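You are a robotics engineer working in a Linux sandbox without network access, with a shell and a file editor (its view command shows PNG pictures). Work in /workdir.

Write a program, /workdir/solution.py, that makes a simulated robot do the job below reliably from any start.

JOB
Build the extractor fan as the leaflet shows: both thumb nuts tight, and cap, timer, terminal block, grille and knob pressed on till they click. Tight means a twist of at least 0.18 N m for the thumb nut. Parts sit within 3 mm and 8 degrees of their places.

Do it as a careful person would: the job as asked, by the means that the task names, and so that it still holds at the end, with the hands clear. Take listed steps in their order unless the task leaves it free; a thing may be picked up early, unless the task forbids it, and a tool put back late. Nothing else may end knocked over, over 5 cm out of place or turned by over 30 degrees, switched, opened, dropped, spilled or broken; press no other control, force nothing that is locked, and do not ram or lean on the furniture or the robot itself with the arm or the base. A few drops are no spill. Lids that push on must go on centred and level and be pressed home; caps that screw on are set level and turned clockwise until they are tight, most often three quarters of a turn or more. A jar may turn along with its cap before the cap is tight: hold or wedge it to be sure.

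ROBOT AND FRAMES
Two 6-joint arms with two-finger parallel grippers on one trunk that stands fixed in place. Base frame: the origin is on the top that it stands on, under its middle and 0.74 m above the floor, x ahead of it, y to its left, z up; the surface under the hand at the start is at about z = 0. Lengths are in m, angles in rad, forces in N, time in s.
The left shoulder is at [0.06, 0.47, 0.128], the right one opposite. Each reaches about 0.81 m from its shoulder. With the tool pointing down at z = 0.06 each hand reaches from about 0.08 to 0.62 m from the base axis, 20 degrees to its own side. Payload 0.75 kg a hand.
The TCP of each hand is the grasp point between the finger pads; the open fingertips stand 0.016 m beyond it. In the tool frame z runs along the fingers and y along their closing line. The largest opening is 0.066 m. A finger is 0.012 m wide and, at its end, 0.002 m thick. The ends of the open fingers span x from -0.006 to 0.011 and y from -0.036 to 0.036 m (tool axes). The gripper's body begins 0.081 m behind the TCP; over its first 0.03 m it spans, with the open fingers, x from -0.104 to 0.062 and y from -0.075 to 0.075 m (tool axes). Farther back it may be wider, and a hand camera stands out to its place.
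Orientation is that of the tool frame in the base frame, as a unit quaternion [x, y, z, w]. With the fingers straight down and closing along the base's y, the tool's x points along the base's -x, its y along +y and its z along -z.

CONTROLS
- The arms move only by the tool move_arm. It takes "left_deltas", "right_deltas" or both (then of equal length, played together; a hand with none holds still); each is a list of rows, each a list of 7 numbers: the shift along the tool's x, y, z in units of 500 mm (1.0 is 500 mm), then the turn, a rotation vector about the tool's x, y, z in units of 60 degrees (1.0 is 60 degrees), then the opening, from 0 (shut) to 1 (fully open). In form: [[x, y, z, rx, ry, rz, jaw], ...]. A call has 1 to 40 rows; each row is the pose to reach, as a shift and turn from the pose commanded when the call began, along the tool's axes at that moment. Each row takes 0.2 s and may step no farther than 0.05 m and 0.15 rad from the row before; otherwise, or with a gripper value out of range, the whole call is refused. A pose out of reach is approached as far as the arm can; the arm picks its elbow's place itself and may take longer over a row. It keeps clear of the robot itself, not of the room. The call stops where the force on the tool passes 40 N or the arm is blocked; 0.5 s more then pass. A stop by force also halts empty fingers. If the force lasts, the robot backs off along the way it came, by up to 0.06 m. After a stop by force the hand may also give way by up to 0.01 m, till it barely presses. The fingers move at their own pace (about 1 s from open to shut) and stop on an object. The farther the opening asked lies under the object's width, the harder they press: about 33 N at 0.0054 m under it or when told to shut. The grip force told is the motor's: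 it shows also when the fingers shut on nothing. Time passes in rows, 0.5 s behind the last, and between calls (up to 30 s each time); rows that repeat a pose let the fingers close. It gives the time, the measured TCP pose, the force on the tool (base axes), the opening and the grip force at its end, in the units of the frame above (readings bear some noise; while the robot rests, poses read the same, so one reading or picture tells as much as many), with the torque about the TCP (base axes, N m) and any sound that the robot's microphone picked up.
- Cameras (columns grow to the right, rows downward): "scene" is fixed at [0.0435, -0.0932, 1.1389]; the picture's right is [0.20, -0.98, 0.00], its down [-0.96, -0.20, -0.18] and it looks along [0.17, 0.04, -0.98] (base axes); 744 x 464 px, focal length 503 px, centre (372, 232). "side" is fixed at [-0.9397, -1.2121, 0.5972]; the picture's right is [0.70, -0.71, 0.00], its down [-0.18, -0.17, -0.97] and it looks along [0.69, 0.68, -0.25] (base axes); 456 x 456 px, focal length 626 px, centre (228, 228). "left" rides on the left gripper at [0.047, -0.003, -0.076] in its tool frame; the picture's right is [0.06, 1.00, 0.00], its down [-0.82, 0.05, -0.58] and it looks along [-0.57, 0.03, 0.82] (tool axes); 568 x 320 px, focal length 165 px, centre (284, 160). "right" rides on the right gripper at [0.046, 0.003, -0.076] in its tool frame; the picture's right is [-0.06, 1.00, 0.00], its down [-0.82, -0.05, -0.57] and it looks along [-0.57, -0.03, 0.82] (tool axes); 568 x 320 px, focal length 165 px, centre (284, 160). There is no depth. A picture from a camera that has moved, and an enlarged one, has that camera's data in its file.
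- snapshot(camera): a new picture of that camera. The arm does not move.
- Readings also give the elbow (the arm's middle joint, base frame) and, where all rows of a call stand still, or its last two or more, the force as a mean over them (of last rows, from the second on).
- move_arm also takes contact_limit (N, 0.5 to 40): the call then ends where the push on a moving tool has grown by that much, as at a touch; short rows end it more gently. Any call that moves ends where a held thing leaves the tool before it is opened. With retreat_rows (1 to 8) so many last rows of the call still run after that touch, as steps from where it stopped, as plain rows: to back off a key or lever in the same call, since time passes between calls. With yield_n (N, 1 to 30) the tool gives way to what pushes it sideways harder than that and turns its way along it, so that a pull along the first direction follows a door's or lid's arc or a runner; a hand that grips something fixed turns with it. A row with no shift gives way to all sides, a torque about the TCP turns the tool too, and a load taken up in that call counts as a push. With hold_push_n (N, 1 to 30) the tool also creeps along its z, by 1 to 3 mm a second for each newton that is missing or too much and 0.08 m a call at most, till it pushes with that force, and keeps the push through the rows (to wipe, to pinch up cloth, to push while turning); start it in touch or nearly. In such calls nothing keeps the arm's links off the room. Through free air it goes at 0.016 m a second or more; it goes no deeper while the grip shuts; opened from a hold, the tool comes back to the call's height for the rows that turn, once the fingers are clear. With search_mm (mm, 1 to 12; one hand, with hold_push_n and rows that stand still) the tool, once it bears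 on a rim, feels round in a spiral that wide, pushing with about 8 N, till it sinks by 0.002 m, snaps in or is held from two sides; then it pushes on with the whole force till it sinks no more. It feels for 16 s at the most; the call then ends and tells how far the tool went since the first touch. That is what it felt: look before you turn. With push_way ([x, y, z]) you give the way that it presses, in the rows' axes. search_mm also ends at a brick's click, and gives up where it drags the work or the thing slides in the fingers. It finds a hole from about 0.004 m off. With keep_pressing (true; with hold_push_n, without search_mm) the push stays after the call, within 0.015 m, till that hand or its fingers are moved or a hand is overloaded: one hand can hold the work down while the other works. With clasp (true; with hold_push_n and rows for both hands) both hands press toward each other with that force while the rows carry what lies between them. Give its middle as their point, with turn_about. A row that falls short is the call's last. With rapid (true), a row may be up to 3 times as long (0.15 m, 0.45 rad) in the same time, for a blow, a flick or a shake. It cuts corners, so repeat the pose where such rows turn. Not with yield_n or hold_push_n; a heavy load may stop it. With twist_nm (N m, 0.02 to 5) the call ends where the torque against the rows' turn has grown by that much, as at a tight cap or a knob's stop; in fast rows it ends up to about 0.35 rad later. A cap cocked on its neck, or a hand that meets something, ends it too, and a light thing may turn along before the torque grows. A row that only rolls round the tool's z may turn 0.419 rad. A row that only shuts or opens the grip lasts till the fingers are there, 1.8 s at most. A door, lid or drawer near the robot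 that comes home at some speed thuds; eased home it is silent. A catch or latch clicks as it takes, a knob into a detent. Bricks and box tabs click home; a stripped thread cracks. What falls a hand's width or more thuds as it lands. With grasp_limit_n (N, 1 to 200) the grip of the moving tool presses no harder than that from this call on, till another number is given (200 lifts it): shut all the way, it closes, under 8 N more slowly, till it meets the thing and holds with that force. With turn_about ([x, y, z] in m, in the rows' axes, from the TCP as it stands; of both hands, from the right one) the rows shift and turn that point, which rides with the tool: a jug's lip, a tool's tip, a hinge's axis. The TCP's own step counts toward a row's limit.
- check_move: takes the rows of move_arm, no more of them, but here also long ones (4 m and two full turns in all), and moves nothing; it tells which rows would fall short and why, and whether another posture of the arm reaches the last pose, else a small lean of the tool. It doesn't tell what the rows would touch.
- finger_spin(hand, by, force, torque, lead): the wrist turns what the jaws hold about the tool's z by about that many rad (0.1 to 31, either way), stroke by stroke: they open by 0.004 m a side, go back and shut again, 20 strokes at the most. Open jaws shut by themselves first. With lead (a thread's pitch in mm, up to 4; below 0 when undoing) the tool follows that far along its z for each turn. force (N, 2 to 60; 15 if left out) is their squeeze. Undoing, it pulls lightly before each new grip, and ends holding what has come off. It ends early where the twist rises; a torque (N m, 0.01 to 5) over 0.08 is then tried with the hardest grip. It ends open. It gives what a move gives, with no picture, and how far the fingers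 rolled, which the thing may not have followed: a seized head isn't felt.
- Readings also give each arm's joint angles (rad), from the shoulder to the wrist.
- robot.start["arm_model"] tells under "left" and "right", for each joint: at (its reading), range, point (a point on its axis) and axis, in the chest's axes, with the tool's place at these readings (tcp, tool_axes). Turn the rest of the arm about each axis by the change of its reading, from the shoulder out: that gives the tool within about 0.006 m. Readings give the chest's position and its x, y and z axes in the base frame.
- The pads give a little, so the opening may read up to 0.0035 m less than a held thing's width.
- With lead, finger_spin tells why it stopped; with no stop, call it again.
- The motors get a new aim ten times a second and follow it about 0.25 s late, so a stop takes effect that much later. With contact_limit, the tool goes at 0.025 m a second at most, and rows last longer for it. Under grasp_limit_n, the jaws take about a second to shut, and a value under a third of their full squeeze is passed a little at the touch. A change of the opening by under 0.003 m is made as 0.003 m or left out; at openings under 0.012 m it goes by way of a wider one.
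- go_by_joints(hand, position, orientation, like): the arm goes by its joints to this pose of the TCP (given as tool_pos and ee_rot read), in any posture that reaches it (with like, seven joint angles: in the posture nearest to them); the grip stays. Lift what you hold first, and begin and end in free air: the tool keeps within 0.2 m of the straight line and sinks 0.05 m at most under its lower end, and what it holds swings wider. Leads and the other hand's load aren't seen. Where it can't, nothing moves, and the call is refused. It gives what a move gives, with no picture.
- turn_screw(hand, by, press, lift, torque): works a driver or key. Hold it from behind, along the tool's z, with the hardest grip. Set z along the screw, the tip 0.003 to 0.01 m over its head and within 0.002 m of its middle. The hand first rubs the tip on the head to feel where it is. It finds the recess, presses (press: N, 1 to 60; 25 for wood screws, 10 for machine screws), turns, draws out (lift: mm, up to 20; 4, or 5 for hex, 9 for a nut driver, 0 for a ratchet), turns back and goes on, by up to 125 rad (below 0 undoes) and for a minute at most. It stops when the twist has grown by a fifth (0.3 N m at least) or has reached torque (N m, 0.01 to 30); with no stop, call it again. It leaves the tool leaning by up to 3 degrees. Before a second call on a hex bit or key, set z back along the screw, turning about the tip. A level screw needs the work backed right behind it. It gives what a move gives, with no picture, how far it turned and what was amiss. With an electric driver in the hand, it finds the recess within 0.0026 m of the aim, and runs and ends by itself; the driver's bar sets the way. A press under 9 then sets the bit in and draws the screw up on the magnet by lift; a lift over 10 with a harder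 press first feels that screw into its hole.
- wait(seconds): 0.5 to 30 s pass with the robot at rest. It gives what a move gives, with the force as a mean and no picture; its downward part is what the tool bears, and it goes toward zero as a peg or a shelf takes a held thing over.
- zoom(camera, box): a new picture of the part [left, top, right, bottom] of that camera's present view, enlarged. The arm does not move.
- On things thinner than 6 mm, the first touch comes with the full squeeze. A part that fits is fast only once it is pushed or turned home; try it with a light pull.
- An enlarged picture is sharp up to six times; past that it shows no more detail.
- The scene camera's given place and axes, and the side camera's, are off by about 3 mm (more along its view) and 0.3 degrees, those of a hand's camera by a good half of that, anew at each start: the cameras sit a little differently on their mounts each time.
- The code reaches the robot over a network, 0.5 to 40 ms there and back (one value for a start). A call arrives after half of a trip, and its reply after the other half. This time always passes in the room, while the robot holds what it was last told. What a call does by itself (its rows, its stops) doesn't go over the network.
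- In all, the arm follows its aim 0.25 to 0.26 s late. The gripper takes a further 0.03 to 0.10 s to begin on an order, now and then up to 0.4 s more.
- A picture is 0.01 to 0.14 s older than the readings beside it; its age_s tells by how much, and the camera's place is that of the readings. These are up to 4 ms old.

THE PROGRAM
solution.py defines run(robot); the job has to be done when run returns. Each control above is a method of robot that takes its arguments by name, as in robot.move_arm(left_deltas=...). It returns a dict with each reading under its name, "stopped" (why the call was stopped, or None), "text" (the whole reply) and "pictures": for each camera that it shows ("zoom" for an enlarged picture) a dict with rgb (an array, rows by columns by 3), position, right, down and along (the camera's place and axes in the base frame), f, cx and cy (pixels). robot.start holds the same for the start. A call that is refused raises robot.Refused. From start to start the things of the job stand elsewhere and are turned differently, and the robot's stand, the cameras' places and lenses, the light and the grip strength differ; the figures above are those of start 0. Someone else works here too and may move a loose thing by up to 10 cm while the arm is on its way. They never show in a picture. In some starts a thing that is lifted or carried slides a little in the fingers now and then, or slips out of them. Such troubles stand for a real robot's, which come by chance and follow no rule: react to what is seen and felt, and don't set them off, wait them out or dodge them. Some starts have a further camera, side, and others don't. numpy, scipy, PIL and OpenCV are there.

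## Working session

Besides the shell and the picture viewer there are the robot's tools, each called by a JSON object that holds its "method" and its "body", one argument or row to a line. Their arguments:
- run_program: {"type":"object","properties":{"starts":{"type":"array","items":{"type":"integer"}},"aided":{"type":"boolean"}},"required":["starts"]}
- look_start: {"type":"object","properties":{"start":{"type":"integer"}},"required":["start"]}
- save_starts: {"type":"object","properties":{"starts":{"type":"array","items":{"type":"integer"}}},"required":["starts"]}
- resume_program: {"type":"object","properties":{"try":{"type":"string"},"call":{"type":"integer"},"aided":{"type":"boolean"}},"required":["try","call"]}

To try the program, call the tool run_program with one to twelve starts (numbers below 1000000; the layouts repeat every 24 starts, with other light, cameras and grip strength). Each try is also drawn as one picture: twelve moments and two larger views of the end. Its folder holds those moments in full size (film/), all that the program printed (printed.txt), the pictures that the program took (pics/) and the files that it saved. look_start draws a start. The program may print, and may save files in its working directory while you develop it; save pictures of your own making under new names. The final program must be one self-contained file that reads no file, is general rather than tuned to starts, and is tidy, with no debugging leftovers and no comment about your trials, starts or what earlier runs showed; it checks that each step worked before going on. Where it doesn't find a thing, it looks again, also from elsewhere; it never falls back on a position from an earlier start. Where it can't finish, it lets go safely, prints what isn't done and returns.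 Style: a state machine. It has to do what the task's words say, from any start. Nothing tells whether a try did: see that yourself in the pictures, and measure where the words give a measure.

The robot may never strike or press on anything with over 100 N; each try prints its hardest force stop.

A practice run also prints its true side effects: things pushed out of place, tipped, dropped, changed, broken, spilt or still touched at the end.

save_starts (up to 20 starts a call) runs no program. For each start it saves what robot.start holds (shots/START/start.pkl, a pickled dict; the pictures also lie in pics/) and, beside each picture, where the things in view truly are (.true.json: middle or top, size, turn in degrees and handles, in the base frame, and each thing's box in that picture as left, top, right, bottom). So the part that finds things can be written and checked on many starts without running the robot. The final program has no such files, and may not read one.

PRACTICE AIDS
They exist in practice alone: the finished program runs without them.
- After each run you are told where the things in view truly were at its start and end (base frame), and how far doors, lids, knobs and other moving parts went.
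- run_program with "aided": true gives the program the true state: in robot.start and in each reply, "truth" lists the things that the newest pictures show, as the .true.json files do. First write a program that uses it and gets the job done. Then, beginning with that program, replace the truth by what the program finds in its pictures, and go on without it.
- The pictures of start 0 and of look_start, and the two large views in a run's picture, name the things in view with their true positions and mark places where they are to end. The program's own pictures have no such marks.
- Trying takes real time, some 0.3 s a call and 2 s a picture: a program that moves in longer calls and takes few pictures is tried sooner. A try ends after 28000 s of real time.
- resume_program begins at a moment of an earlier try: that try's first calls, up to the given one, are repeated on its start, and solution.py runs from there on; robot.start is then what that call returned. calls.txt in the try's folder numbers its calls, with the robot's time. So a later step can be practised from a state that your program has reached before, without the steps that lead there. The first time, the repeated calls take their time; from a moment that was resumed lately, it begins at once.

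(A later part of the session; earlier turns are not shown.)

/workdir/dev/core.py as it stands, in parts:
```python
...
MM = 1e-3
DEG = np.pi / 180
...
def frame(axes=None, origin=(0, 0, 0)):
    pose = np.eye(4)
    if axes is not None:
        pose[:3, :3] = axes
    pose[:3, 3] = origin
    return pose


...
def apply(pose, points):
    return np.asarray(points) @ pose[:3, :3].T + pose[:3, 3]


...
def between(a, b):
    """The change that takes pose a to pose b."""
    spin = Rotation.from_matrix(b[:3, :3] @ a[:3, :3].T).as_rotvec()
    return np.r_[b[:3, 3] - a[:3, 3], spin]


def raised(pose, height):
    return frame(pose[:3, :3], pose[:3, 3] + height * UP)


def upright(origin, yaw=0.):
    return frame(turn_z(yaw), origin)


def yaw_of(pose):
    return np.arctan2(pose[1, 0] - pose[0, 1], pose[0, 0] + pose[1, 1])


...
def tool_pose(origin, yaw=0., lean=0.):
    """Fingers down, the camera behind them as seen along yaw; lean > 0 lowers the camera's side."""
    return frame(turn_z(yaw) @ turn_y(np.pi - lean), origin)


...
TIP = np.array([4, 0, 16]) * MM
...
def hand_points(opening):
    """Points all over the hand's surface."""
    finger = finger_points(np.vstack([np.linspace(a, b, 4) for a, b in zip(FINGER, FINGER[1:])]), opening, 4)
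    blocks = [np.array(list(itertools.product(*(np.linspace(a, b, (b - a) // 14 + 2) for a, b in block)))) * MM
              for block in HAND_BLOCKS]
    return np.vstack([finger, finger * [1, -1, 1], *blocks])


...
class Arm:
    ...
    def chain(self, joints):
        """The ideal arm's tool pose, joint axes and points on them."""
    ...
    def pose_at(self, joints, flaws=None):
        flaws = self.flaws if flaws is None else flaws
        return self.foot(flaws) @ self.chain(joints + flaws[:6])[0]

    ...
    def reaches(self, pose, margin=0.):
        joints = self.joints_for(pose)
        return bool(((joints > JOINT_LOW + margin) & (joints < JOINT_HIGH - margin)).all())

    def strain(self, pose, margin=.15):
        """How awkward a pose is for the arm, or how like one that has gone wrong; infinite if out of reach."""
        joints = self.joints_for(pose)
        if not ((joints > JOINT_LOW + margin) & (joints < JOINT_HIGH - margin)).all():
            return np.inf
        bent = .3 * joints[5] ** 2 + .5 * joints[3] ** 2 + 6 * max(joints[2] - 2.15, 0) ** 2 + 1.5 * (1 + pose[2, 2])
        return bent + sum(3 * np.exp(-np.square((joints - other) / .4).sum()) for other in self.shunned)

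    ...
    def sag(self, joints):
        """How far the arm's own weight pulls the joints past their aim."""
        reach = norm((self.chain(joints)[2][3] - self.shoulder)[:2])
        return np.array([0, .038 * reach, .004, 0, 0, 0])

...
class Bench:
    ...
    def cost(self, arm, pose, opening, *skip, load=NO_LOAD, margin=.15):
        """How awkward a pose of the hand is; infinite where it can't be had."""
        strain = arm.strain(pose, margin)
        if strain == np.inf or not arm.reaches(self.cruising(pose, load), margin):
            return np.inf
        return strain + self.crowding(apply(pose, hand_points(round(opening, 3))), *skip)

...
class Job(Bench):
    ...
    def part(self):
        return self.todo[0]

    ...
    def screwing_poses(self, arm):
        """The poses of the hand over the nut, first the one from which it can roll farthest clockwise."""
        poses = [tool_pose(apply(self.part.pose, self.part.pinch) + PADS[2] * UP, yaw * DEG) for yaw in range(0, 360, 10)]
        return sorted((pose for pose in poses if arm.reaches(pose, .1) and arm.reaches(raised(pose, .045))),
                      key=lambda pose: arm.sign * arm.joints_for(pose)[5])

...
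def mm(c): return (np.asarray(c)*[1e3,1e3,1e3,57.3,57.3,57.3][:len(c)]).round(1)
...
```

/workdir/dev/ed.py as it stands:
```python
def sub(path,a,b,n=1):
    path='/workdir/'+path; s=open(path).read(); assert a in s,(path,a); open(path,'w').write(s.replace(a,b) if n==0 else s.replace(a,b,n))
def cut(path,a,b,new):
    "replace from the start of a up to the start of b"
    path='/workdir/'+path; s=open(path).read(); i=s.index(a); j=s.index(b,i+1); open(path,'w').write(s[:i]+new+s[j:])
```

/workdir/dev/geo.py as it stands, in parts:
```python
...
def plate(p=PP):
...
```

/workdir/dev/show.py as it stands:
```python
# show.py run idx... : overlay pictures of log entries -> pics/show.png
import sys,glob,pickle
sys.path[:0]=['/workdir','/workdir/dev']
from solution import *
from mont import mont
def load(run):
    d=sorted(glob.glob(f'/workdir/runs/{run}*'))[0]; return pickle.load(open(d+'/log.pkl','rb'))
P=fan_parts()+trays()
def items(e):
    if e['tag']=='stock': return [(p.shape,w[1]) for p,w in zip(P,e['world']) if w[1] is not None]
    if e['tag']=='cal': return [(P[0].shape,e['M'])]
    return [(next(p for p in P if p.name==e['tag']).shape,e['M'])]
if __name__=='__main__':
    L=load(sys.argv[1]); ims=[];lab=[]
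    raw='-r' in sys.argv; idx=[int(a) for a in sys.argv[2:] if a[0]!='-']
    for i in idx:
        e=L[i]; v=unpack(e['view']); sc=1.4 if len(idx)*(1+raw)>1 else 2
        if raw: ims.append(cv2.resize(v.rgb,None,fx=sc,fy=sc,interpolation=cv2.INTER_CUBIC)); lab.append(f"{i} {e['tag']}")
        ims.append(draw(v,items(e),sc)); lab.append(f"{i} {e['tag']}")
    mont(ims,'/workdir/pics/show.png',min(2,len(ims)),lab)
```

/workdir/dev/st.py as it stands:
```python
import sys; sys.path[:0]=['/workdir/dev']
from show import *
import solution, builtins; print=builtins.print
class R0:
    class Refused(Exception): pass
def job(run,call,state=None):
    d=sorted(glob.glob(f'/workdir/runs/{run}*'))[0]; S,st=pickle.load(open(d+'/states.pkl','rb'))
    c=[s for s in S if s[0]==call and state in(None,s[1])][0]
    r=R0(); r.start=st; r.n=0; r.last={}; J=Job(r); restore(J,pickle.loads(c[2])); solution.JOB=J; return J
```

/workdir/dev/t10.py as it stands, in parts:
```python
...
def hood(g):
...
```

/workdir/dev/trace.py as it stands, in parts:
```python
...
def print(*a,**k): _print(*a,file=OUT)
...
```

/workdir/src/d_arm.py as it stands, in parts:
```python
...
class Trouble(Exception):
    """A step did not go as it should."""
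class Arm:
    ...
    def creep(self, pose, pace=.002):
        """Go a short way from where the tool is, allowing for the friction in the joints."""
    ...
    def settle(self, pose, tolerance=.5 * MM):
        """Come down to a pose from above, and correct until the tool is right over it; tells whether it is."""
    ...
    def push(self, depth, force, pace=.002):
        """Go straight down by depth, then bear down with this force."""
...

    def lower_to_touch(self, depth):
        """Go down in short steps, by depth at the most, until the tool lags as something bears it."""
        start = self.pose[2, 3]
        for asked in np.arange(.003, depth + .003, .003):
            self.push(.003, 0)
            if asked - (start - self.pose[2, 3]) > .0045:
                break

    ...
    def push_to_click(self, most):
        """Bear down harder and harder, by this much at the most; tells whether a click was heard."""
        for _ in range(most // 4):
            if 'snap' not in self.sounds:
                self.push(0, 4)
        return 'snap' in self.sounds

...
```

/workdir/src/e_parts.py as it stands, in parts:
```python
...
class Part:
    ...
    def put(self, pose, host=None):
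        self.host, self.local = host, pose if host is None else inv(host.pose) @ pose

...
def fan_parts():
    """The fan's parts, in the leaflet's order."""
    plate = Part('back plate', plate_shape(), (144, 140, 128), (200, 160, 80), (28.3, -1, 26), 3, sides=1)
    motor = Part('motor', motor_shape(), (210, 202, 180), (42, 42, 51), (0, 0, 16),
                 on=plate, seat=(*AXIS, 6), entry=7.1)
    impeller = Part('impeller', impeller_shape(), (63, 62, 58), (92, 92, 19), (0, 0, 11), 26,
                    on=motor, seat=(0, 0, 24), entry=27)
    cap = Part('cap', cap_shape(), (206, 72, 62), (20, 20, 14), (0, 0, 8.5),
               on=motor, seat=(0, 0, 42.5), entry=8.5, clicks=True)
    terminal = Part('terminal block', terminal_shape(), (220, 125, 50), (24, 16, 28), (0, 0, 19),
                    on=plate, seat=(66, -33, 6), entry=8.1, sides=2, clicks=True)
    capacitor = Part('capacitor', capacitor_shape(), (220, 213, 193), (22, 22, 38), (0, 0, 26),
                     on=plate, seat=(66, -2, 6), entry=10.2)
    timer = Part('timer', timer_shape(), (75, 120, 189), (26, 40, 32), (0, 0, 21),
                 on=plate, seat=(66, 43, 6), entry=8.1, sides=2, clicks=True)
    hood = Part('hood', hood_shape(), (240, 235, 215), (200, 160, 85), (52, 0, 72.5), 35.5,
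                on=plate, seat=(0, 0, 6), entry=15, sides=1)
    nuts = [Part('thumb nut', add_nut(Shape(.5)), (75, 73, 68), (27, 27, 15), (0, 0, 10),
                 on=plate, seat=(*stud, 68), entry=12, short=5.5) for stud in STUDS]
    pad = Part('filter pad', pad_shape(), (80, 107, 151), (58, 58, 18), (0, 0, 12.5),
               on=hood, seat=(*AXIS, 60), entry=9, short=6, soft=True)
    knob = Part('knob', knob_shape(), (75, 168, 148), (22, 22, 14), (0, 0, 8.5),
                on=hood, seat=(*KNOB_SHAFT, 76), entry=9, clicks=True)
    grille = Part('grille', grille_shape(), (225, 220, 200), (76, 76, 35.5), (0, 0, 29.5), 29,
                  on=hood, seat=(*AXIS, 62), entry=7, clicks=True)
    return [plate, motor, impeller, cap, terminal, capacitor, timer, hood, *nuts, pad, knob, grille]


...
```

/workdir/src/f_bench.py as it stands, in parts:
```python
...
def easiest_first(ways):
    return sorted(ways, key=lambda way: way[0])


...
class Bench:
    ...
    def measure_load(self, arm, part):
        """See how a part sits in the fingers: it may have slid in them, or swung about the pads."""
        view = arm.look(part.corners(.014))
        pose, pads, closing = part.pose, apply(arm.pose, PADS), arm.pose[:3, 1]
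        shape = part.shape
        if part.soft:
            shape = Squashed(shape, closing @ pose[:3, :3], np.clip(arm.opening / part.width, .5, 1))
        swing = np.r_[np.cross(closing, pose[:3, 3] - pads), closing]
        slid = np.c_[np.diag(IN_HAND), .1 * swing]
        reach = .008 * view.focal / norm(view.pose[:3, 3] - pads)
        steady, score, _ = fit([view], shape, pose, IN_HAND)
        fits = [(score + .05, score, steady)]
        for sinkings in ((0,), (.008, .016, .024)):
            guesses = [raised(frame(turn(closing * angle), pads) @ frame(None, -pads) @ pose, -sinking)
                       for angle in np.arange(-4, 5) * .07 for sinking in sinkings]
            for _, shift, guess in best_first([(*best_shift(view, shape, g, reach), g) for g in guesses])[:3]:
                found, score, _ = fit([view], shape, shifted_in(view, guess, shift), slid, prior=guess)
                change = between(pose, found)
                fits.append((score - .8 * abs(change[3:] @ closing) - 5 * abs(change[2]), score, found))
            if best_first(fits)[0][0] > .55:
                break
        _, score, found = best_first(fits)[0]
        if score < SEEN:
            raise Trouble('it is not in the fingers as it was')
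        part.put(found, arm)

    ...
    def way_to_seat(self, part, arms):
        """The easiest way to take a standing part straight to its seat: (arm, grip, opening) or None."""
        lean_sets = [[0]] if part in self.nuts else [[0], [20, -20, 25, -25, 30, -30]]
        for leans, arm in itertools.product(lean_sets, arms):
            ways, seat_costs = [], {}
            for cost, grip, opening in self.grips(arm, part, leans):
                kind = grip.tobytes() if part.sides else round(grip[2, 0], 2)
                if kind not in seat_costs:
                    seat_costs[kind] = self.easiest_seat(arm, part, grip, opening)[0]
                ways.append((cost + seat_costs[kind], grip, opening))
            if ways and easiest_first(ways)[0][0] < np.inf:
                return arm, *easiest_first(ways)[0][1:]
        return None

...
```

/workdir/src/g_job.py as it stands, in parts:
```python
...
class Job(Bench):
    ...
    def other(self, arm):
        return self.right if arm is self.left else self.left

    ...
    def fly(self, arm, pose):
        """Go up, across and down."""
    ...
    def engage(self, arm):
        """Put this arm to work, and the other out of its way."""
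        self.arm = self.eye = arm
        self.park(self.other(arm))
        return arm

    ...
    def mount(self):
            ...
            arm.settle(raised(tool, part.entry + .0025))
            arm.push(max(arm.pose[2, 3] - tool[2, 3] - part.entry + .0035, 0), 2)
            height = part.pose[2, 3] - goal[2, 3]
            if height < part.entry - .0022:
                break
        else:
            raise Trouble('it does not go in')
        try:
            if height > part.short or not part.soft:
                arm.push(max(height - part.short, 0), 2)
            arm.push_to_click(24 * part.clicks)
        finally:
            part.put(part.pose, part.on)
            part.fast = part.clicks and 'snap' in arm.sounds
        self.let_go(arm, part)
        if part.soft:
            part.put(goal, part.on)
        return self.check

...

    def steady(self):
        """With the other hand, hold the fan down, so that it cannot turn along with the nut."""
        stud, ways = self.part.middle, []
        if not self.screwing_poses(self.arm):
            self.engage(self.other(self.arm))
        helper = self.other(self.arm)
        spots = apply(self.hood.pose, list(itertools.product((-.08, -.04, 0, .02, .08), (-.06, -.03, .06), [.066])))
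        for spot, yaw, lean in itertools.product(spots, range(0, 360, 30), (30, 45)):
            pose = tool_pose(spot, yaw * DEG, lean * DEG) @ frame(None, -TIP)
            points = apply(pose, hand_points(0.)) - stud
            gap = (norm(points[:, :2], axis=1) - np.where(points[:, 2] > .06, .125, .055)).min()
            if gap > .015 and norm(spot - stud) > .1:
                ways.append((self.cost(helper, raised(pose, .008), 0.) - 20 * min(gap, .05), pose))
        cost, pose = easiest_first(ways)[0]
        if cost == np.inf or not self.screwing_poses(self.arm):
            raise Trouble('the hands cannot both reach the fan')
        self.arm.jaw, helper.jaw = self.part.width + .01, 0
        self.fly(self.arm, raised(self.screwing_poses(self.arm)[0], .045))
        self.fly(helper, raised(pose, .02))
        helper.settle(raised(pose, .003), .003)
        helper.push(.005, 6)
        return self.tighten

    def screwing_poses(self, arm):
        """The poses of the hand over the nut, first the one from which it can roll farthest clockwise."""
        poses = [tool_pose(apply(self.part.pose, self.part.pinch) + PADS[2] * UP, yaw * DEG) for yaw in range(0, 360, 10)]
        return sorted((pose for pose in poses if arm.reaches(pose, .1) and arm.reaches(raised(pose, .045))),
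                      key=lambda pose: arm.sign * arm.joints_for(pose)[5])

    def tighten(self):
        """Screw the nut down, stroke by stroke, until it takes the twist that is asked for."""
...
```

```bash
cd /workdir; for s in 8 11 14 15 0; do echo == $s; awk '/survey filter pad/{f=1} /survey knob/{f=0} f' runs/031_start$s/trace.txt | cut -c1-170 | head -60; done
```

```text
== 8
[829] survey filter pad t=1378
    stock 188 [('thumb nut', None), ('thumb nut', None)]
[834] inspect filter pad t=1391
    rec 189 filter pad 1 [('0.68', 'c0.91', [-0.0, 0.0, 1.0])] [ 1.4 -0.2 -3.3]
[836] plan filter pad t=1395
[836] pick filter pad t=1395
    see 190 filter pad 0.52 0.52 [-0.2 -0.6  2.8 -0.   0.   0. ]
    settle 1.2 0.4 [-0.2 -0.3  0.6  0.   0.2 -0.1]
    grip 0.0521 2.2
    load 191 filter pad 0.86 (0.86) [-0.2  0.6  1.   0.6  0.  -1. ]
[844] mount filter pad t=1406
    load 192 filter pad 0.99 (0.99) [-1.1 -0.2 -1.2  1.5  0.  -2.5]
    see 193 hood 0.84 [-0.5 -0.   0.5 -0.   0.   0. ]
    see 194 hood 0.79 [ 0.3  0.3 -0.2 -0.   0.  -0.1]
    load 195 filter pad 0.99 (0.99) [ 0.2 -0.  -0.   1.5  0.  -2.5]
    settle 0.7 0.3 [ 0.1  0.2 -0.2  0.2  0.  -0.1]
    push 5.8 2 [ -1.2  -0.3 -10.   -0.6   0.2  -0.3] [-1.1 -0.3  1.2] [0.0, 3.2, 2.9]
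[857] check filter pad t=1429
    see 196 hood 0.19 0.19 [0. 0. 0. 0. 0. 0.]
filter pad: the hood is not where it was
[858] recover filter pad t=1429
[858] survey filter pad t=1429
    ! 859 ['stopped in row 5 (right hand): the force on the tool passed its limit at 40 N (the readings are from after the stop); the commanded pose is now the measured o
filter pad: stopped in row 5 (right hand): the force on the tool passed its limit at 40 N (the readings are from after the stop); the commanded pose is now the measured o
[859] recover filter pad t=1431
[859] survey filter pad t=1431
    regain [  3.1   0.9  20.1  -1.7 -13.6   4.4]
    stock 197 [('back plate', [274.0, 77.0]), ('motor', [298.0, 75.0]), ('impeller', [298.0, 75.0]), ('cap', [298.0, 75.0]), ('terminal block', [210.0, 115.0]), ('capacit
[864] inspect filter pad t=1441
    rec 198 filter pad 1 [('0.97', 'c0.78', [0.0, 0.1, 1.0])] [-1.7 -0.9  4.7]
[866] plan filter pad t=1449
[866] pick filter pad t=1449
    see 199 filter pad 0.90 [ 1.6  0.4 -3.  -0.  -0.   0.5]
    settle 0.1 0.1 [-0.1 -0.   0.7  0.2  0.   0.1]
    grip 0.0506 4.4
    load 200 filter pad 0.88 (0.89) [ 0.8 -0.2  2.2 -0.   0.   1.1]
[874] mount filter pad t=1461
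    load 201 filter pad 0.74 (0.83) [ 0.5 -0.1 -0.1 -0.1  0.   1. ]
    see 202 hood 0.76 [-0.6 -1.2 -0.3 -0.   0.   0.1]
    see 203 hood 0.76 [-0.1  0.2 -0.2 -0.   0.   0. ]
    load 204 filter pad 0.85 (0.88) [ 0.1  0.2  0.2 -0.1  0.1  0.8]
    settle 0.2 0.5 [-0.4  0.2 -3.3  0.6  0.4 -0.3]
    push 2.7 2 [-0.1  0.9 -5.1  0.  -0.   0. ] [-0.7  1.4  3.1] [1.7, -2.9, 3.2]
[887] check filter pad t=1476
    see 205 hood 0.77 [ 0.  -0.1  0.2 -0.   0.   0. ]
    see 206 filter pad 0.94 [-0.3 -0.2  1.6  0.3  0.5  0.5]
filter pad: in place
== 11
[739] survey filter pad t=1293
    stock 173 [('thumb nut', None), ('thumb nut', None)]
[744] inspect filter pad t=1310
    rec 174 filter pad 1 [('0.79', 'c0.99', [-0.0, 0.0, 1.0])] [-2.9 -2.1 -1.4]
[746] plan filter pad t=1314
[746] pick filter pad t=1314
    see 175 filter pad 0.58 0.57 [ 0.4 -0.1 -0.5  0.  -0.  -0. ]
    settle 0.1 0.8 [ 0.6  0.5  0.4  0.1 -0.1 -0.1]
    grip 0.0525 5.6
    load 176 filter pad 0.74 (0.76) [ 0.5  0.1 -1.3 -1.3 -0.   2.3]
[754] mount filter pad t=1326
    load 177 filter pad 0.99 (0.99) [-0.7 -0.  -0.3 -1.4 -0.   2.4]
    see 178 hood 0.77 [-0.4 -0.6 -0.1 -0.   0.   0.4]
    see 179 hood 0.76 [-0.2  0.4 -0.3  0.1  0.   0.1]
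    load 180 filter pad 0.98 (0.98) [-1.1  0.3 -0.6 -1.1 -0.   1.9]
    settle 0.9 0.5 0.2 [ 0.2  0.   2.2  0.2  0.1 -0. ]
    push 8.2 2 [-0.2 -1.4 -8.4 -0.2  0.1 -0.1] [ 0.  -1.4  5.4] [0.2, -1.9, 1.8]
[771] check filter pad t=1362
    see 181 hood 0.16 0.14 [0. 0. 0. 0. 0. 0.]
filter pad: the hood is not where it was
[772] recover filter pad t=1362
[772] survey filter pad t=1362
    stock 182 [('back plate', [283.0, 94.0]), ('motor', [306.0, 95.0]), ('impeller', [306.0, 95.0]), ('cap', [307.0, 94.0]), ('terminal block', [217.0, 128.0]), ('capacit
[775] inspect filter pad t=1371
    rec 183 filter pad 1 [('0.97', 'c0.89', [-0.1, 0.0, 1.0])] [-0.9 -0.4  4.6]
[777] check filter pad t=1378
    see 184 hood 0.74 [-0.8 -1.2 -0.4 -0.   0.  -0.4]
    see 185 filter pad 0.98 [ 0.7  0.2  0.4  0.7 -3.9  0.2]
[779] plan filter pad t=1378
[779] pick filter pad t=1378
    see 186 filter pad 0.87 [-0.4 -1.7 -4.1 -0.   0.  -0.3]
    settle 0.8 0.4 [ 0.3 -0.3  1.1  0.  -0.  -0.1]
    grip 0.054 5.1
    load 187 filter pad 0.53 (0.52) [-0.1  1.4 25.   0.1 -6.1  1.9]
filter pad: it has slid in the fingers
[788] recover filter pad t=1396
[791] survey filter pad t=1401
    stock 188 [('thumb nut', None), ('thumb nut', None), ('filter pad', None)]
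[793] sweep filter pad t=1406
    find 189 filter pad False
    find 190 filter pad [301.6  93.9  76.7]
[797] inspect filter pad t=1411
    rec 191 filter pad 1 [('0.94', 'c0.91', [0.0, 0.0, 1.0])] [ 3.3 -2.5 -0.1]
[799] check filter pad t=1414
    see 192 hood 0.74 [-0.   0.4  0.  -0.1 -0.   0.1]
    see 193 filter pad 0.94 [-0.  -0.  -0.1 -0.1  0.1 -0.1]
filter pad: in place
== 14
[848] survey filter pad t=1383
    stock 188 [('thumb nut', None), ('thumb nut', None)]
[853] inspect filter pad t=1396
    rec 189 filter pad 1 [('0.74', 'c0.86', [-0.0, 0.0, 1.0])] [ 1.  -1.3 -1.6]
[855] plan filter pad t=1401
[855] pick filter pad t=1401
    see 190 filter pad 0.54 0.54 [-0.5  0.1  0.1 -0.  -0.  -0. ]
    settle 1.4 0.4 [ 0.4  0.2 -0.4 -0.2 -0.3 -0.1]
    grip 0.0528 4.8
    load 191 filter pad 0.75 (0.76) [ 0.4  2.1 -1.  -0.5 -0.   0.9]
[863] mount filter pad t=1412
    load 192 filter pad 0.99 (0.99) [ 0.9 -0.   0.9 -0.1 -0.1  0.1]
    see 193 hood 0.82 [-0.2  0.8  0.3  0.   0.1  0.3]
    see 194 hood 0.72 [-0.1  0.2 -0.2  0.   0.1 -0. ]
    load 195 filter pad 0.97 (0.98) [-0.2 -0.2  0.   0.  -0.  -0. ]
    settle 1.1 1.6 0.5 [-0.2 -0.5 -0.4 -0.1  0.2  0. ]
    push 5.6 2 [ 0.2 -0.5 -8.5 -0.4  0.1 -0.2] [-0.1 -1.2  2.6] [-0.3, 0.5, 1.7]
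[877] check filter pad t=1437
    see 196 hood 0.12 0.18 [0. 0. 0. 0. 0. 0.]
filter pad: the hood is not where it was
[878] recover filter pad t=1437
[878] survey filter pad t=1437
    ! 879 ['stopped in row 5 (right hand): the force on the tool passed its limit at 40 N (the readings are from after the stop); the commanded pose is now the measured o
filter pad: stopped in row 5 (right hand): the force on the tool passed its limit at 40 N (the readings are from after the stop); the commanded pose is now the measured o
[879] recover filter pad t=1438
[879] survey filter pad t=1438
    regain [-0.8 10.  -1.2  5.5  3.  -5.3]
    ! 882 ['stopped in row 5 (right hand): the force on the tool passed its limit at 40 N (the readings are from after the stop); the commanded pose is now the measured o
filter pad: stopped in row 5 (right hand): the force on the tool passed its limit at 40 N (the readings are from after the stop); the commanded pose is now the measured o
[882] recover filter pad t=1442
[882] survey filter pad t=1442
    regain [ 1.7 -9.8  9.5  3.3 -3.1  0.9]
    stock 197 [('back plate', [274.0, 60.0]), ('motor', [297.0, 54.0]), ('impeller', [296.0, 54.0]), ('cap', [296.0, 54.0]), ('terminal block', [220.0, 111.0]), ('capacit
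[887] inspect filter pad t=1453
    rec 198 filter pad 1 [('0.97', 'c0.87', [0.0, 0.1, 1.0])] [-2.1  0.1  5.1]
[889] plan filter pad t=1461
[889] pick filter pad t=1461
    see 199 filter pad 0.87 [ 0.9 -0.2 -4.3  0.  -0.   0.3]
    settle 0.3 0.3 [-0.2 -0.2  2.1  0.  -0.  -0.2]
    grip 0.0525 4.3
    load 200 filter pad 0.82 (0.84) [ 0.9  0.6  0.2 -0.   0.   0.9]
[898] mount filter pad t=1473
    load 201 filter pad 0.81 (0.82) [-0.4 -0.8  0.3 -0.   0.1 -0.2]
    see 202 hood 0.74 [-0.9 -0.4 -0.4 -0.  -0.   0.1]
    see 203 hood 0.72 [-0.1 -0.1 -0.1 -0.  -0.   0. ]
    load 204 filter pad 0.74 (0.77) [-0.4  0.6  0.4 -0.1 -0.   1. ]
    settle 1.4 0.3 [ 0.2  0.2 -0.3  0.   0.1  0.3]
    push 5.7 2 [-1.1  0.5 -6.6 -0.1  0.   0.1] [-1.   0.6  4.7] [1.7, -1.6, 3.7]
[911] check filter pad t=1487
    see 205 hood 0.74 [-0.   0.3 -0.2 -0.  -0.  -0. ]
    see 206 filter pad 0.93 [-0.6  0.2  1.6 -0.2  0.2  0.5]
filter pad: in place
== 15
[764] survey filter pad t=1327
    stock 171 [('thumb nut', None), ('thumb nut', None)]
[769] inspect filter pad t=1340
    rec 172 filter pad 1 [('0.69', 'c0.91', [-0.0, 0.0, 1.0])] [ 2.6 -2.2 -2.8]
[771] plan filter pad t=1344
[771] pick filter pad t=1344
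    see 173 filter pad 0.62 [ 0.7  0.7  0.7 -0.  -0.  -0. ]
    settle 0.4 0.3 [-0.1  0.3  1.2  0.  -0.1 -0.1]
    grip 0.0493 8.0
    load 174 filter pad 0.83 (0.85) [ 1.1  0.4 -0.3 -0.3 -0.   0.6]
[779] mount filter pad t=1356
    load 175 filter pad 0.99 (0.99) [-1.2 -0.3 -0.6 -0.  -0.   0.1]
    see 176 hood 0.81 [ 0.1 -0.4  0.6 -0.   0.   0.3]
    see 177 hood 0.75 [-0.1  0.1 -0.1  0.   0.1  0. ]
    load 178 filter pad 0.97 (0.98) [ 0.3 -0.   0.2 -0.1 -0.   0.2]
    settle 0.7 0.7 0.4 [-0.3  0.3 -4.9 -0.2  0.  -0.1]
    push 1.1 2 [-0.4 -0.7 -2.3 -0.1  0.1  0. ] [-0.8 -0.5  4.3] [9.1, 13.7, 0.5]
[793] check filter pad t=1378
    see 179 hood 0.09 0.17 [0. 0. 0. 0. 0. 0.]
filter pad: the hood is not where it was
[794] recover filter pad t=1378
[794] survey filter pad t=1378
    ! 795 ['stopped in row 5 (right hand): the force on the tool passed its limit at 40 N (the readings are from after the stop); the commanded pose is now the measured o
filter pad: stopped in row 5 (right hand): the force on the tool passed its limit at 40 N (the readings are from after the stop); the commanded pose is now the measured o
[795] recover filter pad t=1380
[795] survey filter pad t=1380
    regain [ 2.  -0.8  4.6 -1.9 -1.3  0.1]
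    stock 180 [('back plate', [277.0, 81.0]), ('motor', [301.0, 82.0]), ('impeller', [301.0, 82.0]), ('cap', [301.0, 82.0]), ('terminal block', [210.0, 112.0]), ('capacit
[800] inspect filter pad t=1388
    rec 181 filter pad 1 [('0.94', 'c0.96', [-0.0, -0.0, 1.0])] [-2.8  1.   3.8]
[802] plan filter pad t=1397
[802] pick filter pad t=1397
    see 182 filter pad 0.94 [ 0.6 -1.1 -3.2 -0.  -0.  -0. ]
    settle 0.5 0.6 [-0.3 -0.5  2.  -0.1 -0.   0.3]
    grip 0.0508 7.6
    load 183 filter pad 0.91 (0.91) [ 1.4 -2.3 -0.3  0.  -0.3  0.6]
[810] mount filter pad t=1408
    load 184 filter pad 0.91 (0.92) [ 0.6 -0.4  1.2 -0.1 -7.7 -1.2]
    see 185 hood 0.66 [-1.4 -0.6 -0.5  0.  -0.1  0.4]
    see 186 hood 0.68 [ 0.2 -0.1  0.1  0.  -0.  -0. ]
    load 187 filter pad 0.89 (0.91) [ 0.3  0.1 -0.1 -0.3  0.   1.8]
    settle 0.4 1.1 0.8 0.5 [-0.4  0.3  2.7  0.1  0.1  0.2]
    push 8.7 2 [  0.2   0.1 -10.3  -0.1  -0.1   0.1] [-0.2  0.4  3.9] [0.6, -2.1, 3.6]
[825] check filter pad t=1424
    see 188 hood 0.72 [ 0.1  0.2 -0.  -0.  -0.  -0.1]
    see 189 filter pad 0.93 [-0.4  0.3  1.3 -0.1  0.4  0.7]
filter pad: in place
== 0
[805] survey filter pad t=1390
    stock 180 [('thumb nut', None), ('thumb nut', None)]
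[809] inspect filter pad t=1402
    rec 181 filter pad 1 [('0.61', 'c0.90', [-0.0, 0.0, 1.0])] [-0.8 -0.7 -3.2]
[811] plan filter pad t=1407
[811] pick filter pad t=1407
    see 182 filter pad 0.68 [ 0.4  0.7  1.3 -0.1  0.1 -0. ]
    settle 0.3 0.4 [-0.  -0.4  0.6  0.   0.1 -0.1]
    grip 0.0521 4.0
    load 183 filter pad 0.81 (0.82) [-0.6 -0.2 -0.5  0.8 -0.1  1.3]
[819] mount filter pad t=1418
    load 184 filter pad 0.88 (0.88) [ 0.3  0.5 -1.3  0.5  0.4  0.8]
    see 185 hood 0.68 [-0.7  0.1  0.   0.1  0.1 -0.3]
    see 186 hood 0.64 [ 0.3 -0.2  0.1  0.1  0.1  0.1]
    load 187 filter pad 0.78 (0.78) [ 0.1 -0.1  1.3  0.1 -0.   0.2]
    settle 1.3 0.8 1.6 0.5 [ 0.3  0.4  2.1  0.1 -0.1 -0. ]
    push 8.1 2 [ -0.4   0.4 -11.   -0.5   0.1  -0. ] [-0.1  0.7  2.6] [-5.2, -10.2, 0.2]
[833] check filter pad t=1435
    see 188 hood 0.58 0.58 [-0.3  0.   0.1  0.1 -0.  -0. ]
    see 189 filter pad 0.90 [-0.9 -0.7  0.9 -0.2 -0.   0. ]
filter pad: in place
```

```bash
cd /workdir && cat dev/show2.py | head -20; python dev/show2.py 031_start8:195 031_start8:196 031_start14:196 031_start15:179; cat > dev/t31.py <<'E'
import sys; sys.path[:0]=['/workdir/dev']
from st import *
run,a,b=sys.argv[1],int(sys.argv[2]),int(sys.argv[3])
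d=glob.glob(f'runs/{run}')[0]; M=pickle.load(open(d+'/moves.pkl','rb')); S,_=pickle.load(open(d+'/states.pkl','rb'))
c=[s for s in S if s[0]<=a][-1]; J=job(run,c[0],c[1])
for m in M:
    if a<=m['n']<=b:
        A=getattr(J,m['side']); P=A.pose_at(m['q1']); W=A.pose_at(m['aims'][-1]+A.sag(m['aims'][-1]))
        print(m['n'],m['side'],m['by'],m['up'],len(m['aims']),'q',m['q1'].round(2),'p',mm(P[:3,3]),'z',P[:3,2].round(2),'err',mm(between(W,P)),m['F'])
E
python dev/t31.py 031_start8 850 862
```

```text
# show2.py run:idx[r] ... : overlays from several runs
import sys; sys.path[:0]=['/workdir/dev']
from show import *
import functools
ld=functools.cache(load); ims=[];lab=[]
for a in sys.argv[1:]:
    run,i=a.split(':'); raw=i.endswith('r'); e=ld(run)[int(i.rstrip('r'))]; v=unpack(e['view']); sc=795/v.rgb.shape[1]
    im=cv2.resize(v.rgb,None,fx=sc,fy=sc,interpolation=cv2.INTER_CUBIC) if raw else draw(v,items(e),sc)
    ims.append(im); lab.append(f"{a} {e['tag']}")
h=max(i.shape[0] for i in ims); w=max(i.shape[1] for i in ims)
ims=[np.pad(i,((0,h-i.shape[0]),(0,w-i.shape[1]),(0,0))) for i in ims]
mont(ims,'/workdir/pics/show.png',min(2,len(ims)),lab)
851 right creep _ 5 q [ 1.32  0.82  0.81 -0.45  1.29 -1.92] p [292.9  98.9  99.4] z [ 0.49  0.12 -0.87] err [ 0.5 -2.3  3.9  0.3  0.2  0.4] [-4.1, -18.3, -2.5]
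852 right creep _ 3 q [ 1.32  0.82  0.82 -0.45  1.28 -1.91] p [292.4  99.1  96.1] z [ 0.49  0.12 -0.87] err [ 1.1 -0.9  7.6  0.9  0.1  0.2] [1.4, 4.5, 3.9]
853 right push _ 5 q [ 1.32  0.83  0.82 -0.45  1.28 -1.9 ] p [291.2  98.7  86.1] z [ 0.48  0.11 -0.87] err [ 0.5 -0.1  7.4  0.8  0.1 -0. ] [0.0, 3.2, 2.9]
854 right relax let_go 2 q [ 1.32  0.83  0.83 -0.46  1.27 -1.9 ] p [291.2  98.9  85.9] z [ 0.49  0.11 -0.87] err [-0.   0.1 -0.2  0.1 -0.2  0. ] [5.0, 18.0, 6.3]
855 right grip _ 2 q [ 1.32  0.83  0.83 -0.45  1.27 -1.9 ] p [290.8  98.2  84.9] z [ 0.48  0.11 -0.87] err [-0.4 -0.6 -1.3 -0.   0.   0. ] [2.3, 11.1, 0.4]
856 right travel let_go 7 q [ 1.32  0.83  0.73 -0.43  1.39 -1.97] p [288.6  94.6 115.7] z [ 0.47  0.09 -0.88] err [ -2.3  -4.1 -11.2  -1.2   0.7   0.3] [-4.0, -16.5, -10.3]
858 right travel fly 24 q [ 1.32  0.81  0.79 -0.46  1.45 -1.86] p [291.7  70.4 103.2] z [ 0.47 -0.02 -0.88] err [ -67.1  540.4  -99.9   43.2   -4.2 -167.1] [-3.1, -14.6, 0.0]
859 right travel fly 5 q [ 1.32  0.83  0.68 -0.45  1.53 -1.91] p [290.9  74.  127.1] z [ 0.47 -0.02 -0.88] err [-0.7  3.  -0.4  0.5 -0.3  0.3] [-5.4, -18.9, -3.6]
861 right travel fly 23 q [-0.01 -0.2   1.89  0.03  1.46  0.05] p [ 358.  -470.9  199.5] z [ 0. -0. -1.] err [ 0.3 -0.9 -2.2 -0.3  0.4  0.2] [7.1, -1.1, 2.9]
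```

View /workdir/pics/show.png

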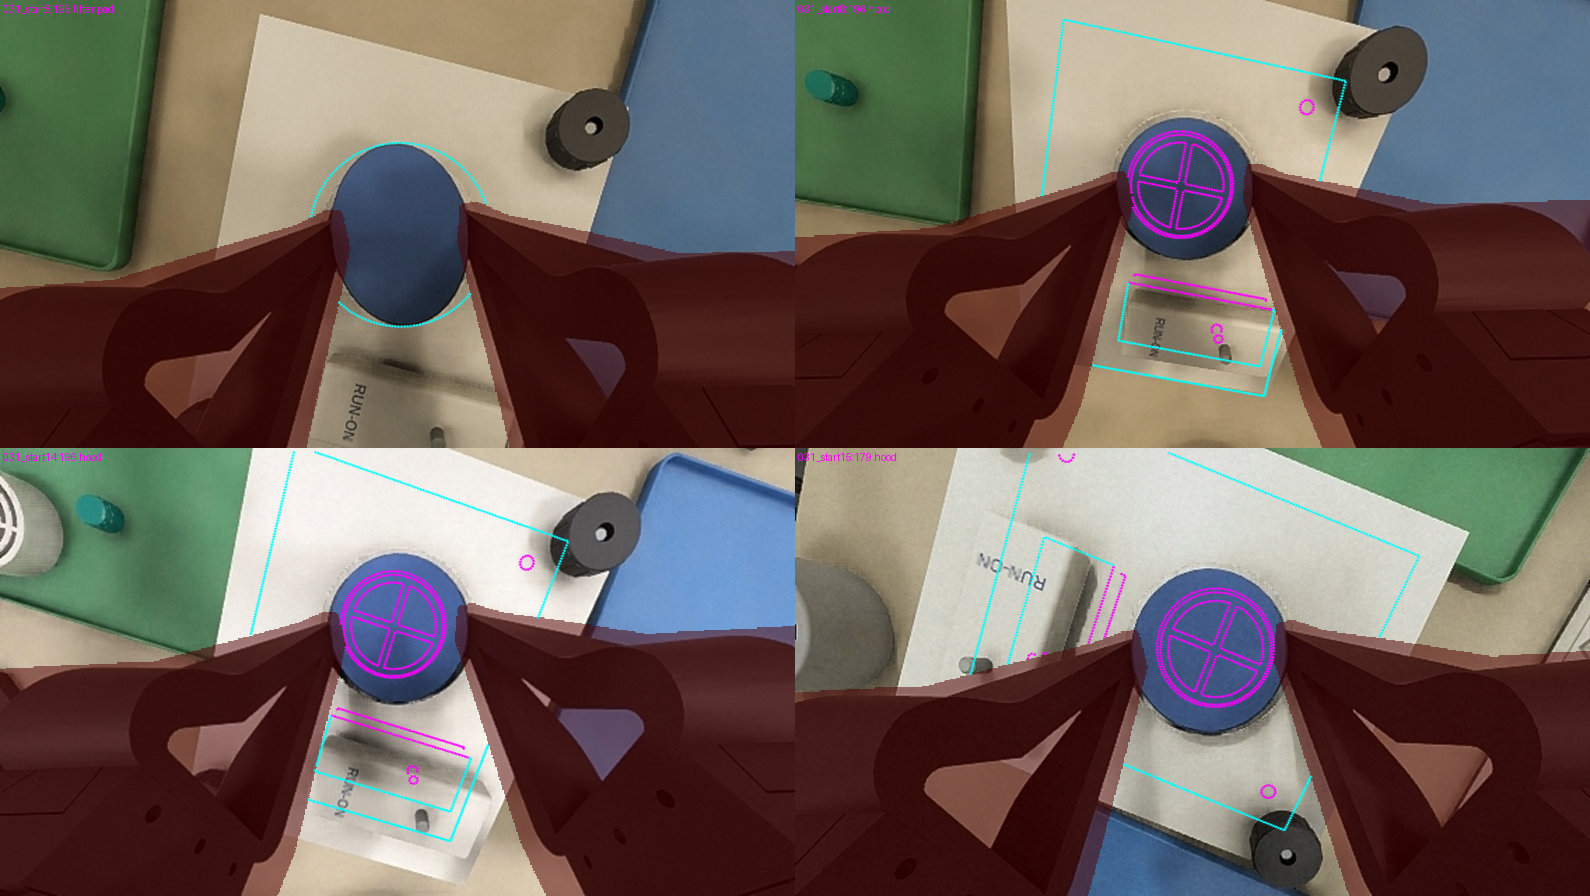

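```bash
cd /workdir && awk '/survey thumb nut/{n++} n>=2' runs/031_start3/trace.txt | cut -c1-170 | sed -n 1,75p | tail -50
```

```text
    see 164 hood 0.95 [ 0.6 -0.2 -0.1 -0.  -0.  -0.1]
    see 165 hood 0.95 [-0.3 -0.4  0.  -0.   0.  -0. ]
    load 166 thumb nut 0.59 (0.60) [ 0.4 -0.2 -0.5  0.   0.1 -0. ]
    settle 0.9 0.9 0.2 [-0.1  0.1  2.7 -0.1 -0.1 -0.2]
    push 8.7 2 [ -0.4  -0.3 -10.6  -0.2  -0.2   0.4] [-0.4 -0.3  6.5] [3.2, -4.3, 3.3]
    push 1.0 2 [ 0.1  0.  -1.4  0.   0.1  0.1] [-0.4 -0.3  5.1] [-5.1, 9.0, 2.3]
[668] check thumb nut t=1073
    see 167 hood 0.94 [-0.1  0.3  0.2 -0.   0.   0.1]
    see 168 thumb nut 0.66 [ 0.5 -0.3  0.3  0.3 -0.1  0. ]
[670] steady thumb nut t=1073
thumb nut: the hands cannot both reach the fan
[670] recover thumb nut t=1073
[670] survey thumb nut t=1073
    stock 169 [('thumb nut', None)]
[672] inspect thumb nut t=1078
    rec 170 thumb nut 1 [('0.86', 'c0.69', [0.0, 0.0, 1.0])] [ 0.3  0.3 -1.6]
[674] check thumb nut t=1083
    see 171 hood 0.69 [-0.1 -0.5 -0.5 -0.1 -0.1 -0.1]
    see 172 thumb nut 0.75 [-0.2 -0.3  0.7  1.2 -0.9  0. ]
[676] steady thumb nut t=1083
thumb nut: the hands cannot both reach the fan
[677] recover thumb nut t=1088
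[677] survey thumb nut t=1088
    stock 173 [('thumb nut', None)]
[678] inspect thumb nut t=1088
    rec 174 thumb nut 1 [('0.86', 'c0.75', [0.0, 0.0, 1.0])] [ 0.4  0.2 -0.4]
[680] check thumb nut t=1093
    see 175 hood 0.71 [ 0.2 -0.1  0.1 -0.  -0.  -0. ]
    see 176 thumb nut 0.75 [-0.1 -0.   0.5  1.8 -0.8  0. ]
[682] steady thumb nut t=1093
thumb nut: the hands cannot both reach the fan
[683] recover thumb nut t=1097
[683] survey thumb nut t=1097
    stock 177 [('thumb nut', None)]
[684] inspect thumb nut t=1097
    rec 178 thumb nut 1 [('0.85', 'c0.73', [0.0, 0.0, 1.0])] [ 0.1  0.5 -0.3]
[686] check thumb nut t=1102
    see 179 hood 0.71 [-0.1  0.2  0.1 -0.  -0.  -0. ]
    see 180 thumb nut 0.76 [-0.1 -0.2  0.5  1.4 -1.2  0. ]
[688] steady thumb nut t=1102
thumb nut: the hands cannot both reach the fan
[689] recover thumb nut t=1107
[689] survey thumb nut t=1107
    stock 181 [('thumb nut', None)]
[690] inspect thumb nut t=1107
    rec 182 thumb nut 1 [('0.86', 'c0.75', [-0.0, -0.0, 1.0])] [ 0.6  0.7 -1.3]
[692] check thumb nut t=1112
    see 183 hood 0.71 [ 0.   0.   0.1 -0.  -0.  -0. ]
    see 184 thumb nut 0.76 [-0.5 -0.7  1.3  0.2 -0.4  0. ]
[694] steady thumb nut t=1112
```

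```bash
cd /workdir && cat > dev/t32.py <<'E'
import sys; sys.path[:0]=['/workdir/dev']
from st import *
for run,call in (('031_start3',670),('031_start3',676)):
  J=job(run,call,'steady'); print(J.arm.side,mm(J.part.middle),[len(J.screwing_poses(a)) for a in J.arms],J.right.flaws.round(3))
  stud=J.part.middle; helper=J.right; n=0
  spots = apply(J.hood.pose, list(itertools.product((-.08, -.04, 0, .02, .08), (-.06, -.03, .06), [.066])))
  for spot, yaw, lean in itertools.product(spots, range(0, 360, 30), (30, 45,55)):
    pose = tool_pose(spot, yaw * DEG, lean * DEG) @ frame(None, -TIP)
    points = apply(pose, hand_points(0.)) - stud
    gap = (norm(points[:, :2], axis=1) - np.where(points[:, 2] > .06, .125, .055)).min()
    if gap > .0 and norm(spot - stud) > .1 and helper.reaches(pose,.1):
        print(mm(spot),yaw,lean,round(gap*1e3),helper.strain(raised(pose,.008)),J.cost(helper, raised(pose, .008), 0.))
E
python dev/t32.py; grep -h -A1 "steady" runs/031_start*/trace.txt | head -0
```

```text
left [355.4  40.6  81.3] [33, 0] [ 0.037  0.009  0.    -0.126  0.008 -0.042  0.007  0.007  0.001 -0.007 -0.013  0.013 -0.    -0.002  0.    -0.    -0.     0.   ]
[189.2 157.6  72.5] 30 30 18 0.6128173987006023 inf
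[189.2 157.6  72.5] 30 45 35 1.232473772311728 inf
[189.2 157.6  72.5] 30 55 46 1.849428019521213 inf
[189.2 157.6  72.5] 60 55 1 1.8166438234635731 inf
[190.1 127.6  72.4] 30 30 6 0.6594216780428224 0.6594216780428224
[190.1 127.6  72.4] 30 45 26 1.3325829117312962 inf
[190.1 127.6  72.4] 30 55 44 1.9971728570467404 inf
[192.7  37.7  72. ] 0 45 26 1.7457171087562033 inf
[192.7  37.7  72. ] 0 55 55 2.2044004014462457 inf
[192.7  37.7  72. ] 30 45 13 1.6104109516844338 inf
[192.7  37.7  72. ] 30 55 40 2.406271847803204 inf
[192.7  37.7  72. ] 60 45 1 1.143405560849021 1.168273149496654
[192.7  37.7  72. ] 60 55 20 3.3141324175231404 3.3367382456066754
[192.7  37.7  72. ] 330 45 12 1.8637446129578459 inf
[192.7  37.7  72. ] 330 55 39 inf inf
right [355.4  40.5  80.3] [33, 0] [ 0.037  0.009  0.    -0.126  0.008 -0.042  0.007  0.007  0.001 -0.007 -0.013  0.013 -0.    -0.002  0.    -0.    -0.     0.   ]
[250.  129.   71.9] 0 55 8 inf inf
[189.2 157.4  71.8] 30 30 18 0.6140331681230888 inf
[189.2 157.4  71.8] 30 45 35 1.2349250974930204 inf
[189.2 157.4  71.8] 30 55 46 1.8529703619827018 inf
[189.2 157.4  71.8] 60 55 1 1.826668700767899 inf
[190.  127.4  71.8] 30 30 6 0.6606334022936491 0.6606334022936491
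[190.  127.4  71.8] 30 45 26 1.3352839942493517 inf
[190.  127.4  71.8] 30 55 44 2.0009550766922652 inf
[192.4  37.4  71.5] 0 45 27 1.7479587665563785 inf
[192.4  37.4  71.5] 0 55 55 2.2066917425866315 inf
[192.4  37.4  71.5] 30 45 13 1.6140524036623949 inf
[192.4  37.4  71.5] 30 55 40 2.410549888287292 inf
[192.4  37.4  71.5] 60 45 2 1.151584166217375 1.1767161030231352
[192.4  37.4  71.5] 60 55 20 3.3293175602743155 3.352200229083016
[192.4  37.4  71.5] 330 45 12 1.8662400958587346 inf
[192.4  37.4  71.5] 330 55 39 inf inf
```

```bash
cd /workdir && cat > /tmp/e5.py <<'E'
import sys; sys.path[:0]=['/workdir/dev']
from ed import *
cut('src/g_job.py',"    def steady(self):","    def screwing_poses",'''    def steady(self):
        """With the other hand, hold the fan down, so that it cannot turn along with the nut."""
        arm = next((arm for arm in (self.arm, *self.arms) if self.screwing_poses(arm)), None)
        pose = arm and self.steadying_pose(self.other(arm))
        if pose is None:
            raise Trouble('the hands cannot both reach the fan')
        if arm is not self.arm:
            self.engage(arm)
        helper = self.other(arm)
        arm.jaw, helper.jaw = self.part.width + .01, 0
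        self.fly(arm, raised(self.screwing_poses(arm)[0], .045))
        self.fly(helper, raised(pose, .02))
        helper.settle(raised(pose, .003), .003)
        helper.push(.005, 6)
        return self.tighten

    def steadying_pose(self, helper):
        """Where shut fingers can bear on the hood, clear of the hand that rolls round over the nut; or None."""
        stud, ways = self.part.middle, []
        spots = apply(self.hood.pose, list(itertools.product(np.linspace(-.085, .085, 8), np.linspace(-.065, .065, 6), [.066])))
        for spot, yaw, lean in itertools.product(spots, range(0, 360, 15), (20, 35, 50)):
            pose = tool_pose(spot, yaw * DEG, lean * DEG) @ frame(None, -TIP)
            if norm(spot - stud) > .1 and helper.reaches(pose):
                x, y, z = (apply(pose, hand_points(0.)) - stud).T
                gap = (np.hypot(x, y) - np.interp(z, (.04, .06, .085), (.055, .09, .125))).min()
                if gap > .012:
                    ways.append((self.cost(helper, raised(pose, .008), 0.) - 40 * min(gap, .04), pose))
        return next((pose for cost, pose in easiest_first(ways) if cost < np.inf), None)

''')
sub('src/f_bench.py',"[[0]] if part in self.nuts else","[[0]] if part.short else")
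sub('src/g_job.py','''            if height > part.short or not part.soft:
                arm.push(max(height - part.short, 0), 2)
            arm.push_to_click(24 * part.clicks)
''','''            if part.soft:
                arm.rise_to(tool[2, 3] + part.short)
            else:
                arm.push(max(height - part.short, 0), 2)
                arm.push_to_click(24 * part.clicks)
''')
sub('src/d_arm.py','''    def lower_to_touch''','''    def rise_to(self, height):
        """Come back up, if the tool has sunk below this height."""
        for _ in range(3):
            if self.pose[2, 3] < height - .0015:
                self.creep(raised(self.pose, height - self.pose[2, 3]))

    def lower_to_touch''')
sub('src/e_parts.py',"(58, 58, 18), (0, 0, 12.5)","(58, 58, 18), (0, 0, 13)")
E
python /tmp/e5.py; ./mk.sh; cat > dev/t32.py <<'E'
import sys; sys.path[:0]=['/workdir/dev']
from st import *
J=job('031_start3',670,'steady'); rng=np.random.default_rng(0); P0=J.plate.pose.copy()
for k in range(8):
  if k: J.plate.put(upright([.275+rng.uniform(-.03,.03),.095+rng.uniform(-.03,.03),0],np.pi+rng.uniform(-.25,.25)))
  out=f'{mm(J.plate.pose[:2,3])} {yaw_of(J.plate.pose)/DEG:.0f}'
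  for seat in ((82,-62,74),(-82,62,74)):
    J.part.put(J.plate.pose@upright(np.array(seat)*MM),J.plate); t=time.time()
    arm=next((a for a in J.arms if J.screwing_poses(a)),None); pose=arm and J.steadying_pose(J.other(arm))
    if pose is None: out+=' | NONE %s'%(arm and arm.side); continue
    x,y,z=(apply(pose, hand_points(0.)) - J.part.middle).T
    out+=' | %s %s %s gap %d %.1fs'%(arm.side,mm(apply(inv(J.hood.pose),apply(pose,TIP)))[:2],pose[:3,2].round(2),1e3*(np.hypot(x, y) - np.interp(z, (.04, .06, .085), (.055, .09, .125))).min(),time.time()-t)
  print(out)
E
python dev/t32.py
```

```text
[271.9 101.4] -179 | left [-60.7  65. ] [ 0.15  0.55 -0.82] gap 17 0.4s | left [ 85. -39.] [ 0.74  0.2  -0.64] gap 49 0.4s
[283.2  81.2] 167 | left [-60.7  65. ] [ 0.29  0.5  -0.82] gap 17 0.5s | left [ 85. -39.] [ 0.74  0.2  -0.64] gap 42 0.3s
[246.  113.8] -168 | left [-60.7  65. ] [ 0.    0.57 -0.82] gap 16 0.4s | left [ 85. -39.] [ 0.74  0.2  -0.64] gap 55 0.4s
[281.4 108.8] -179 | left [-60.7  65. ] [ 0.15  0.55 -0.82] gap 17 0.4s | left [ 85. -39.] [ 0.74  0.2  -0.64] gap 49 0.3s
[301.1 114. ] 166 | left [-60.7  65. ] [ 0.29  0.5  -0.82] gap 17 0.4s | left [ 85. -13.] [ 0.74  0.2  -0.64] gap 33 0.3s
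[296.4  67. ] -173 | left [-85.  39.] [ 0.    0.57 -0.82] gap 20 0.4s | left [ 85. -39.] [ 0.41  0.41 -0.82] gap 15 0.4s
[255.5 116.8] -179 | left [-60.7  65. ] [ 0.15  0.55 -0.82] gap 17 0.4s | left [ 85. -39.] [ 0.74  0.2  -0.64] gap 49 0.3s
[263.   90.4] 166 | left [-60.7  65. ] [ 0.29  0.5  -0.82] gap 17 0.5s | left [ 85. -39.] [ 0.74  0.2  -0.64] gap 42 0.3s
```

```bash
cd /workdir && cat > dev/t33.py <<'E'
import sys; sys.path[:0]=['/workdir/dev']
from st import *
for d in sorted(glob.glob('runs/029*')+glob.glob('runs/031*')):
    run=d[5:]; M=pickle.load(open(d+'/moves.pkl','rb')); S,_=pickle.load(open(d+'/states.pkl','rb')); J=job(run,S[-1][0],S[-1][1]); best=(9,)
    out=''
    for m in M:
        A=getattr(J,m['side'])
        for q in [m['q1']]:
            pts=A.chain(q+A.flaws[:6])[2]; L=np.linspace(pts[2],pts[3],12); r=norm(L[:,:2],axis=1).min()
            if r<best[0]: best=(round(r,3),m['side'],m['by'],m['up'],m['n'])
        if m['up']=='steady' and m['by']=='push': P=A.pose_at(m['q1']); out+=f" {mm(P[:2,3]).round()} {P[:3,2].round(2)} r={r:.3f}"
    print(run,best,out)
E
python dev/t33.py; python - <<'E'
import cv2
a=cv2.imread('/workdir/start0/pics/000_side.png'); cv2.imwrite('/workdir/pics/show.png',cv2.resize(a,None,fx=2,fy=2,interpolation=cv2.INTER_CUBIC))
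E
```

```text
029_start1 (np.float64(0.125), 'right', 'travel', 'calibrate', 56) 
029_start10 (np.float64(0.066), 'right', 'push', '_', 639) 
029_start12 (np.float64(0.074), 'right', 'push', '_', 644) 
029_start2 (np.float64(0.07), 'right', 'push', '_', 744) 
029_start4 (np.float64(0.069), 'right', 'push', '_', 665) 
029_start6 (np.float64(0.047), 'right', 'push', '_', 596) 
029_start7 (np.float64(0.069), 'right', 'travel', 'fly', 634) 
029_start9 (np.float64(0.064), 'right', 'push', '_', 656) 
031_start0 (np.float64(0.067), 'right', 'creep', '_', 647) 
031_start11 (np.float64(0.057), 'right', 'push', '_', 605) 
031_start13 (np.float64(0.065), 'right', 'push', '_', 730) 
031_start14 (np.float64(0.082), 'right', 'creep', '_', 684) 
031_start15 (np.float64(0.077), 'right', 'push', '_', 592) 
031_start3 (np.float64(0.113), 'left', 'travel', 'fly', 201) 
031_start5 (np.float64(0.075), 'right', 'creep', '_', 609) 
031_start8 (np.float64(0.063), 'right', 'push', '_', 676) 
```

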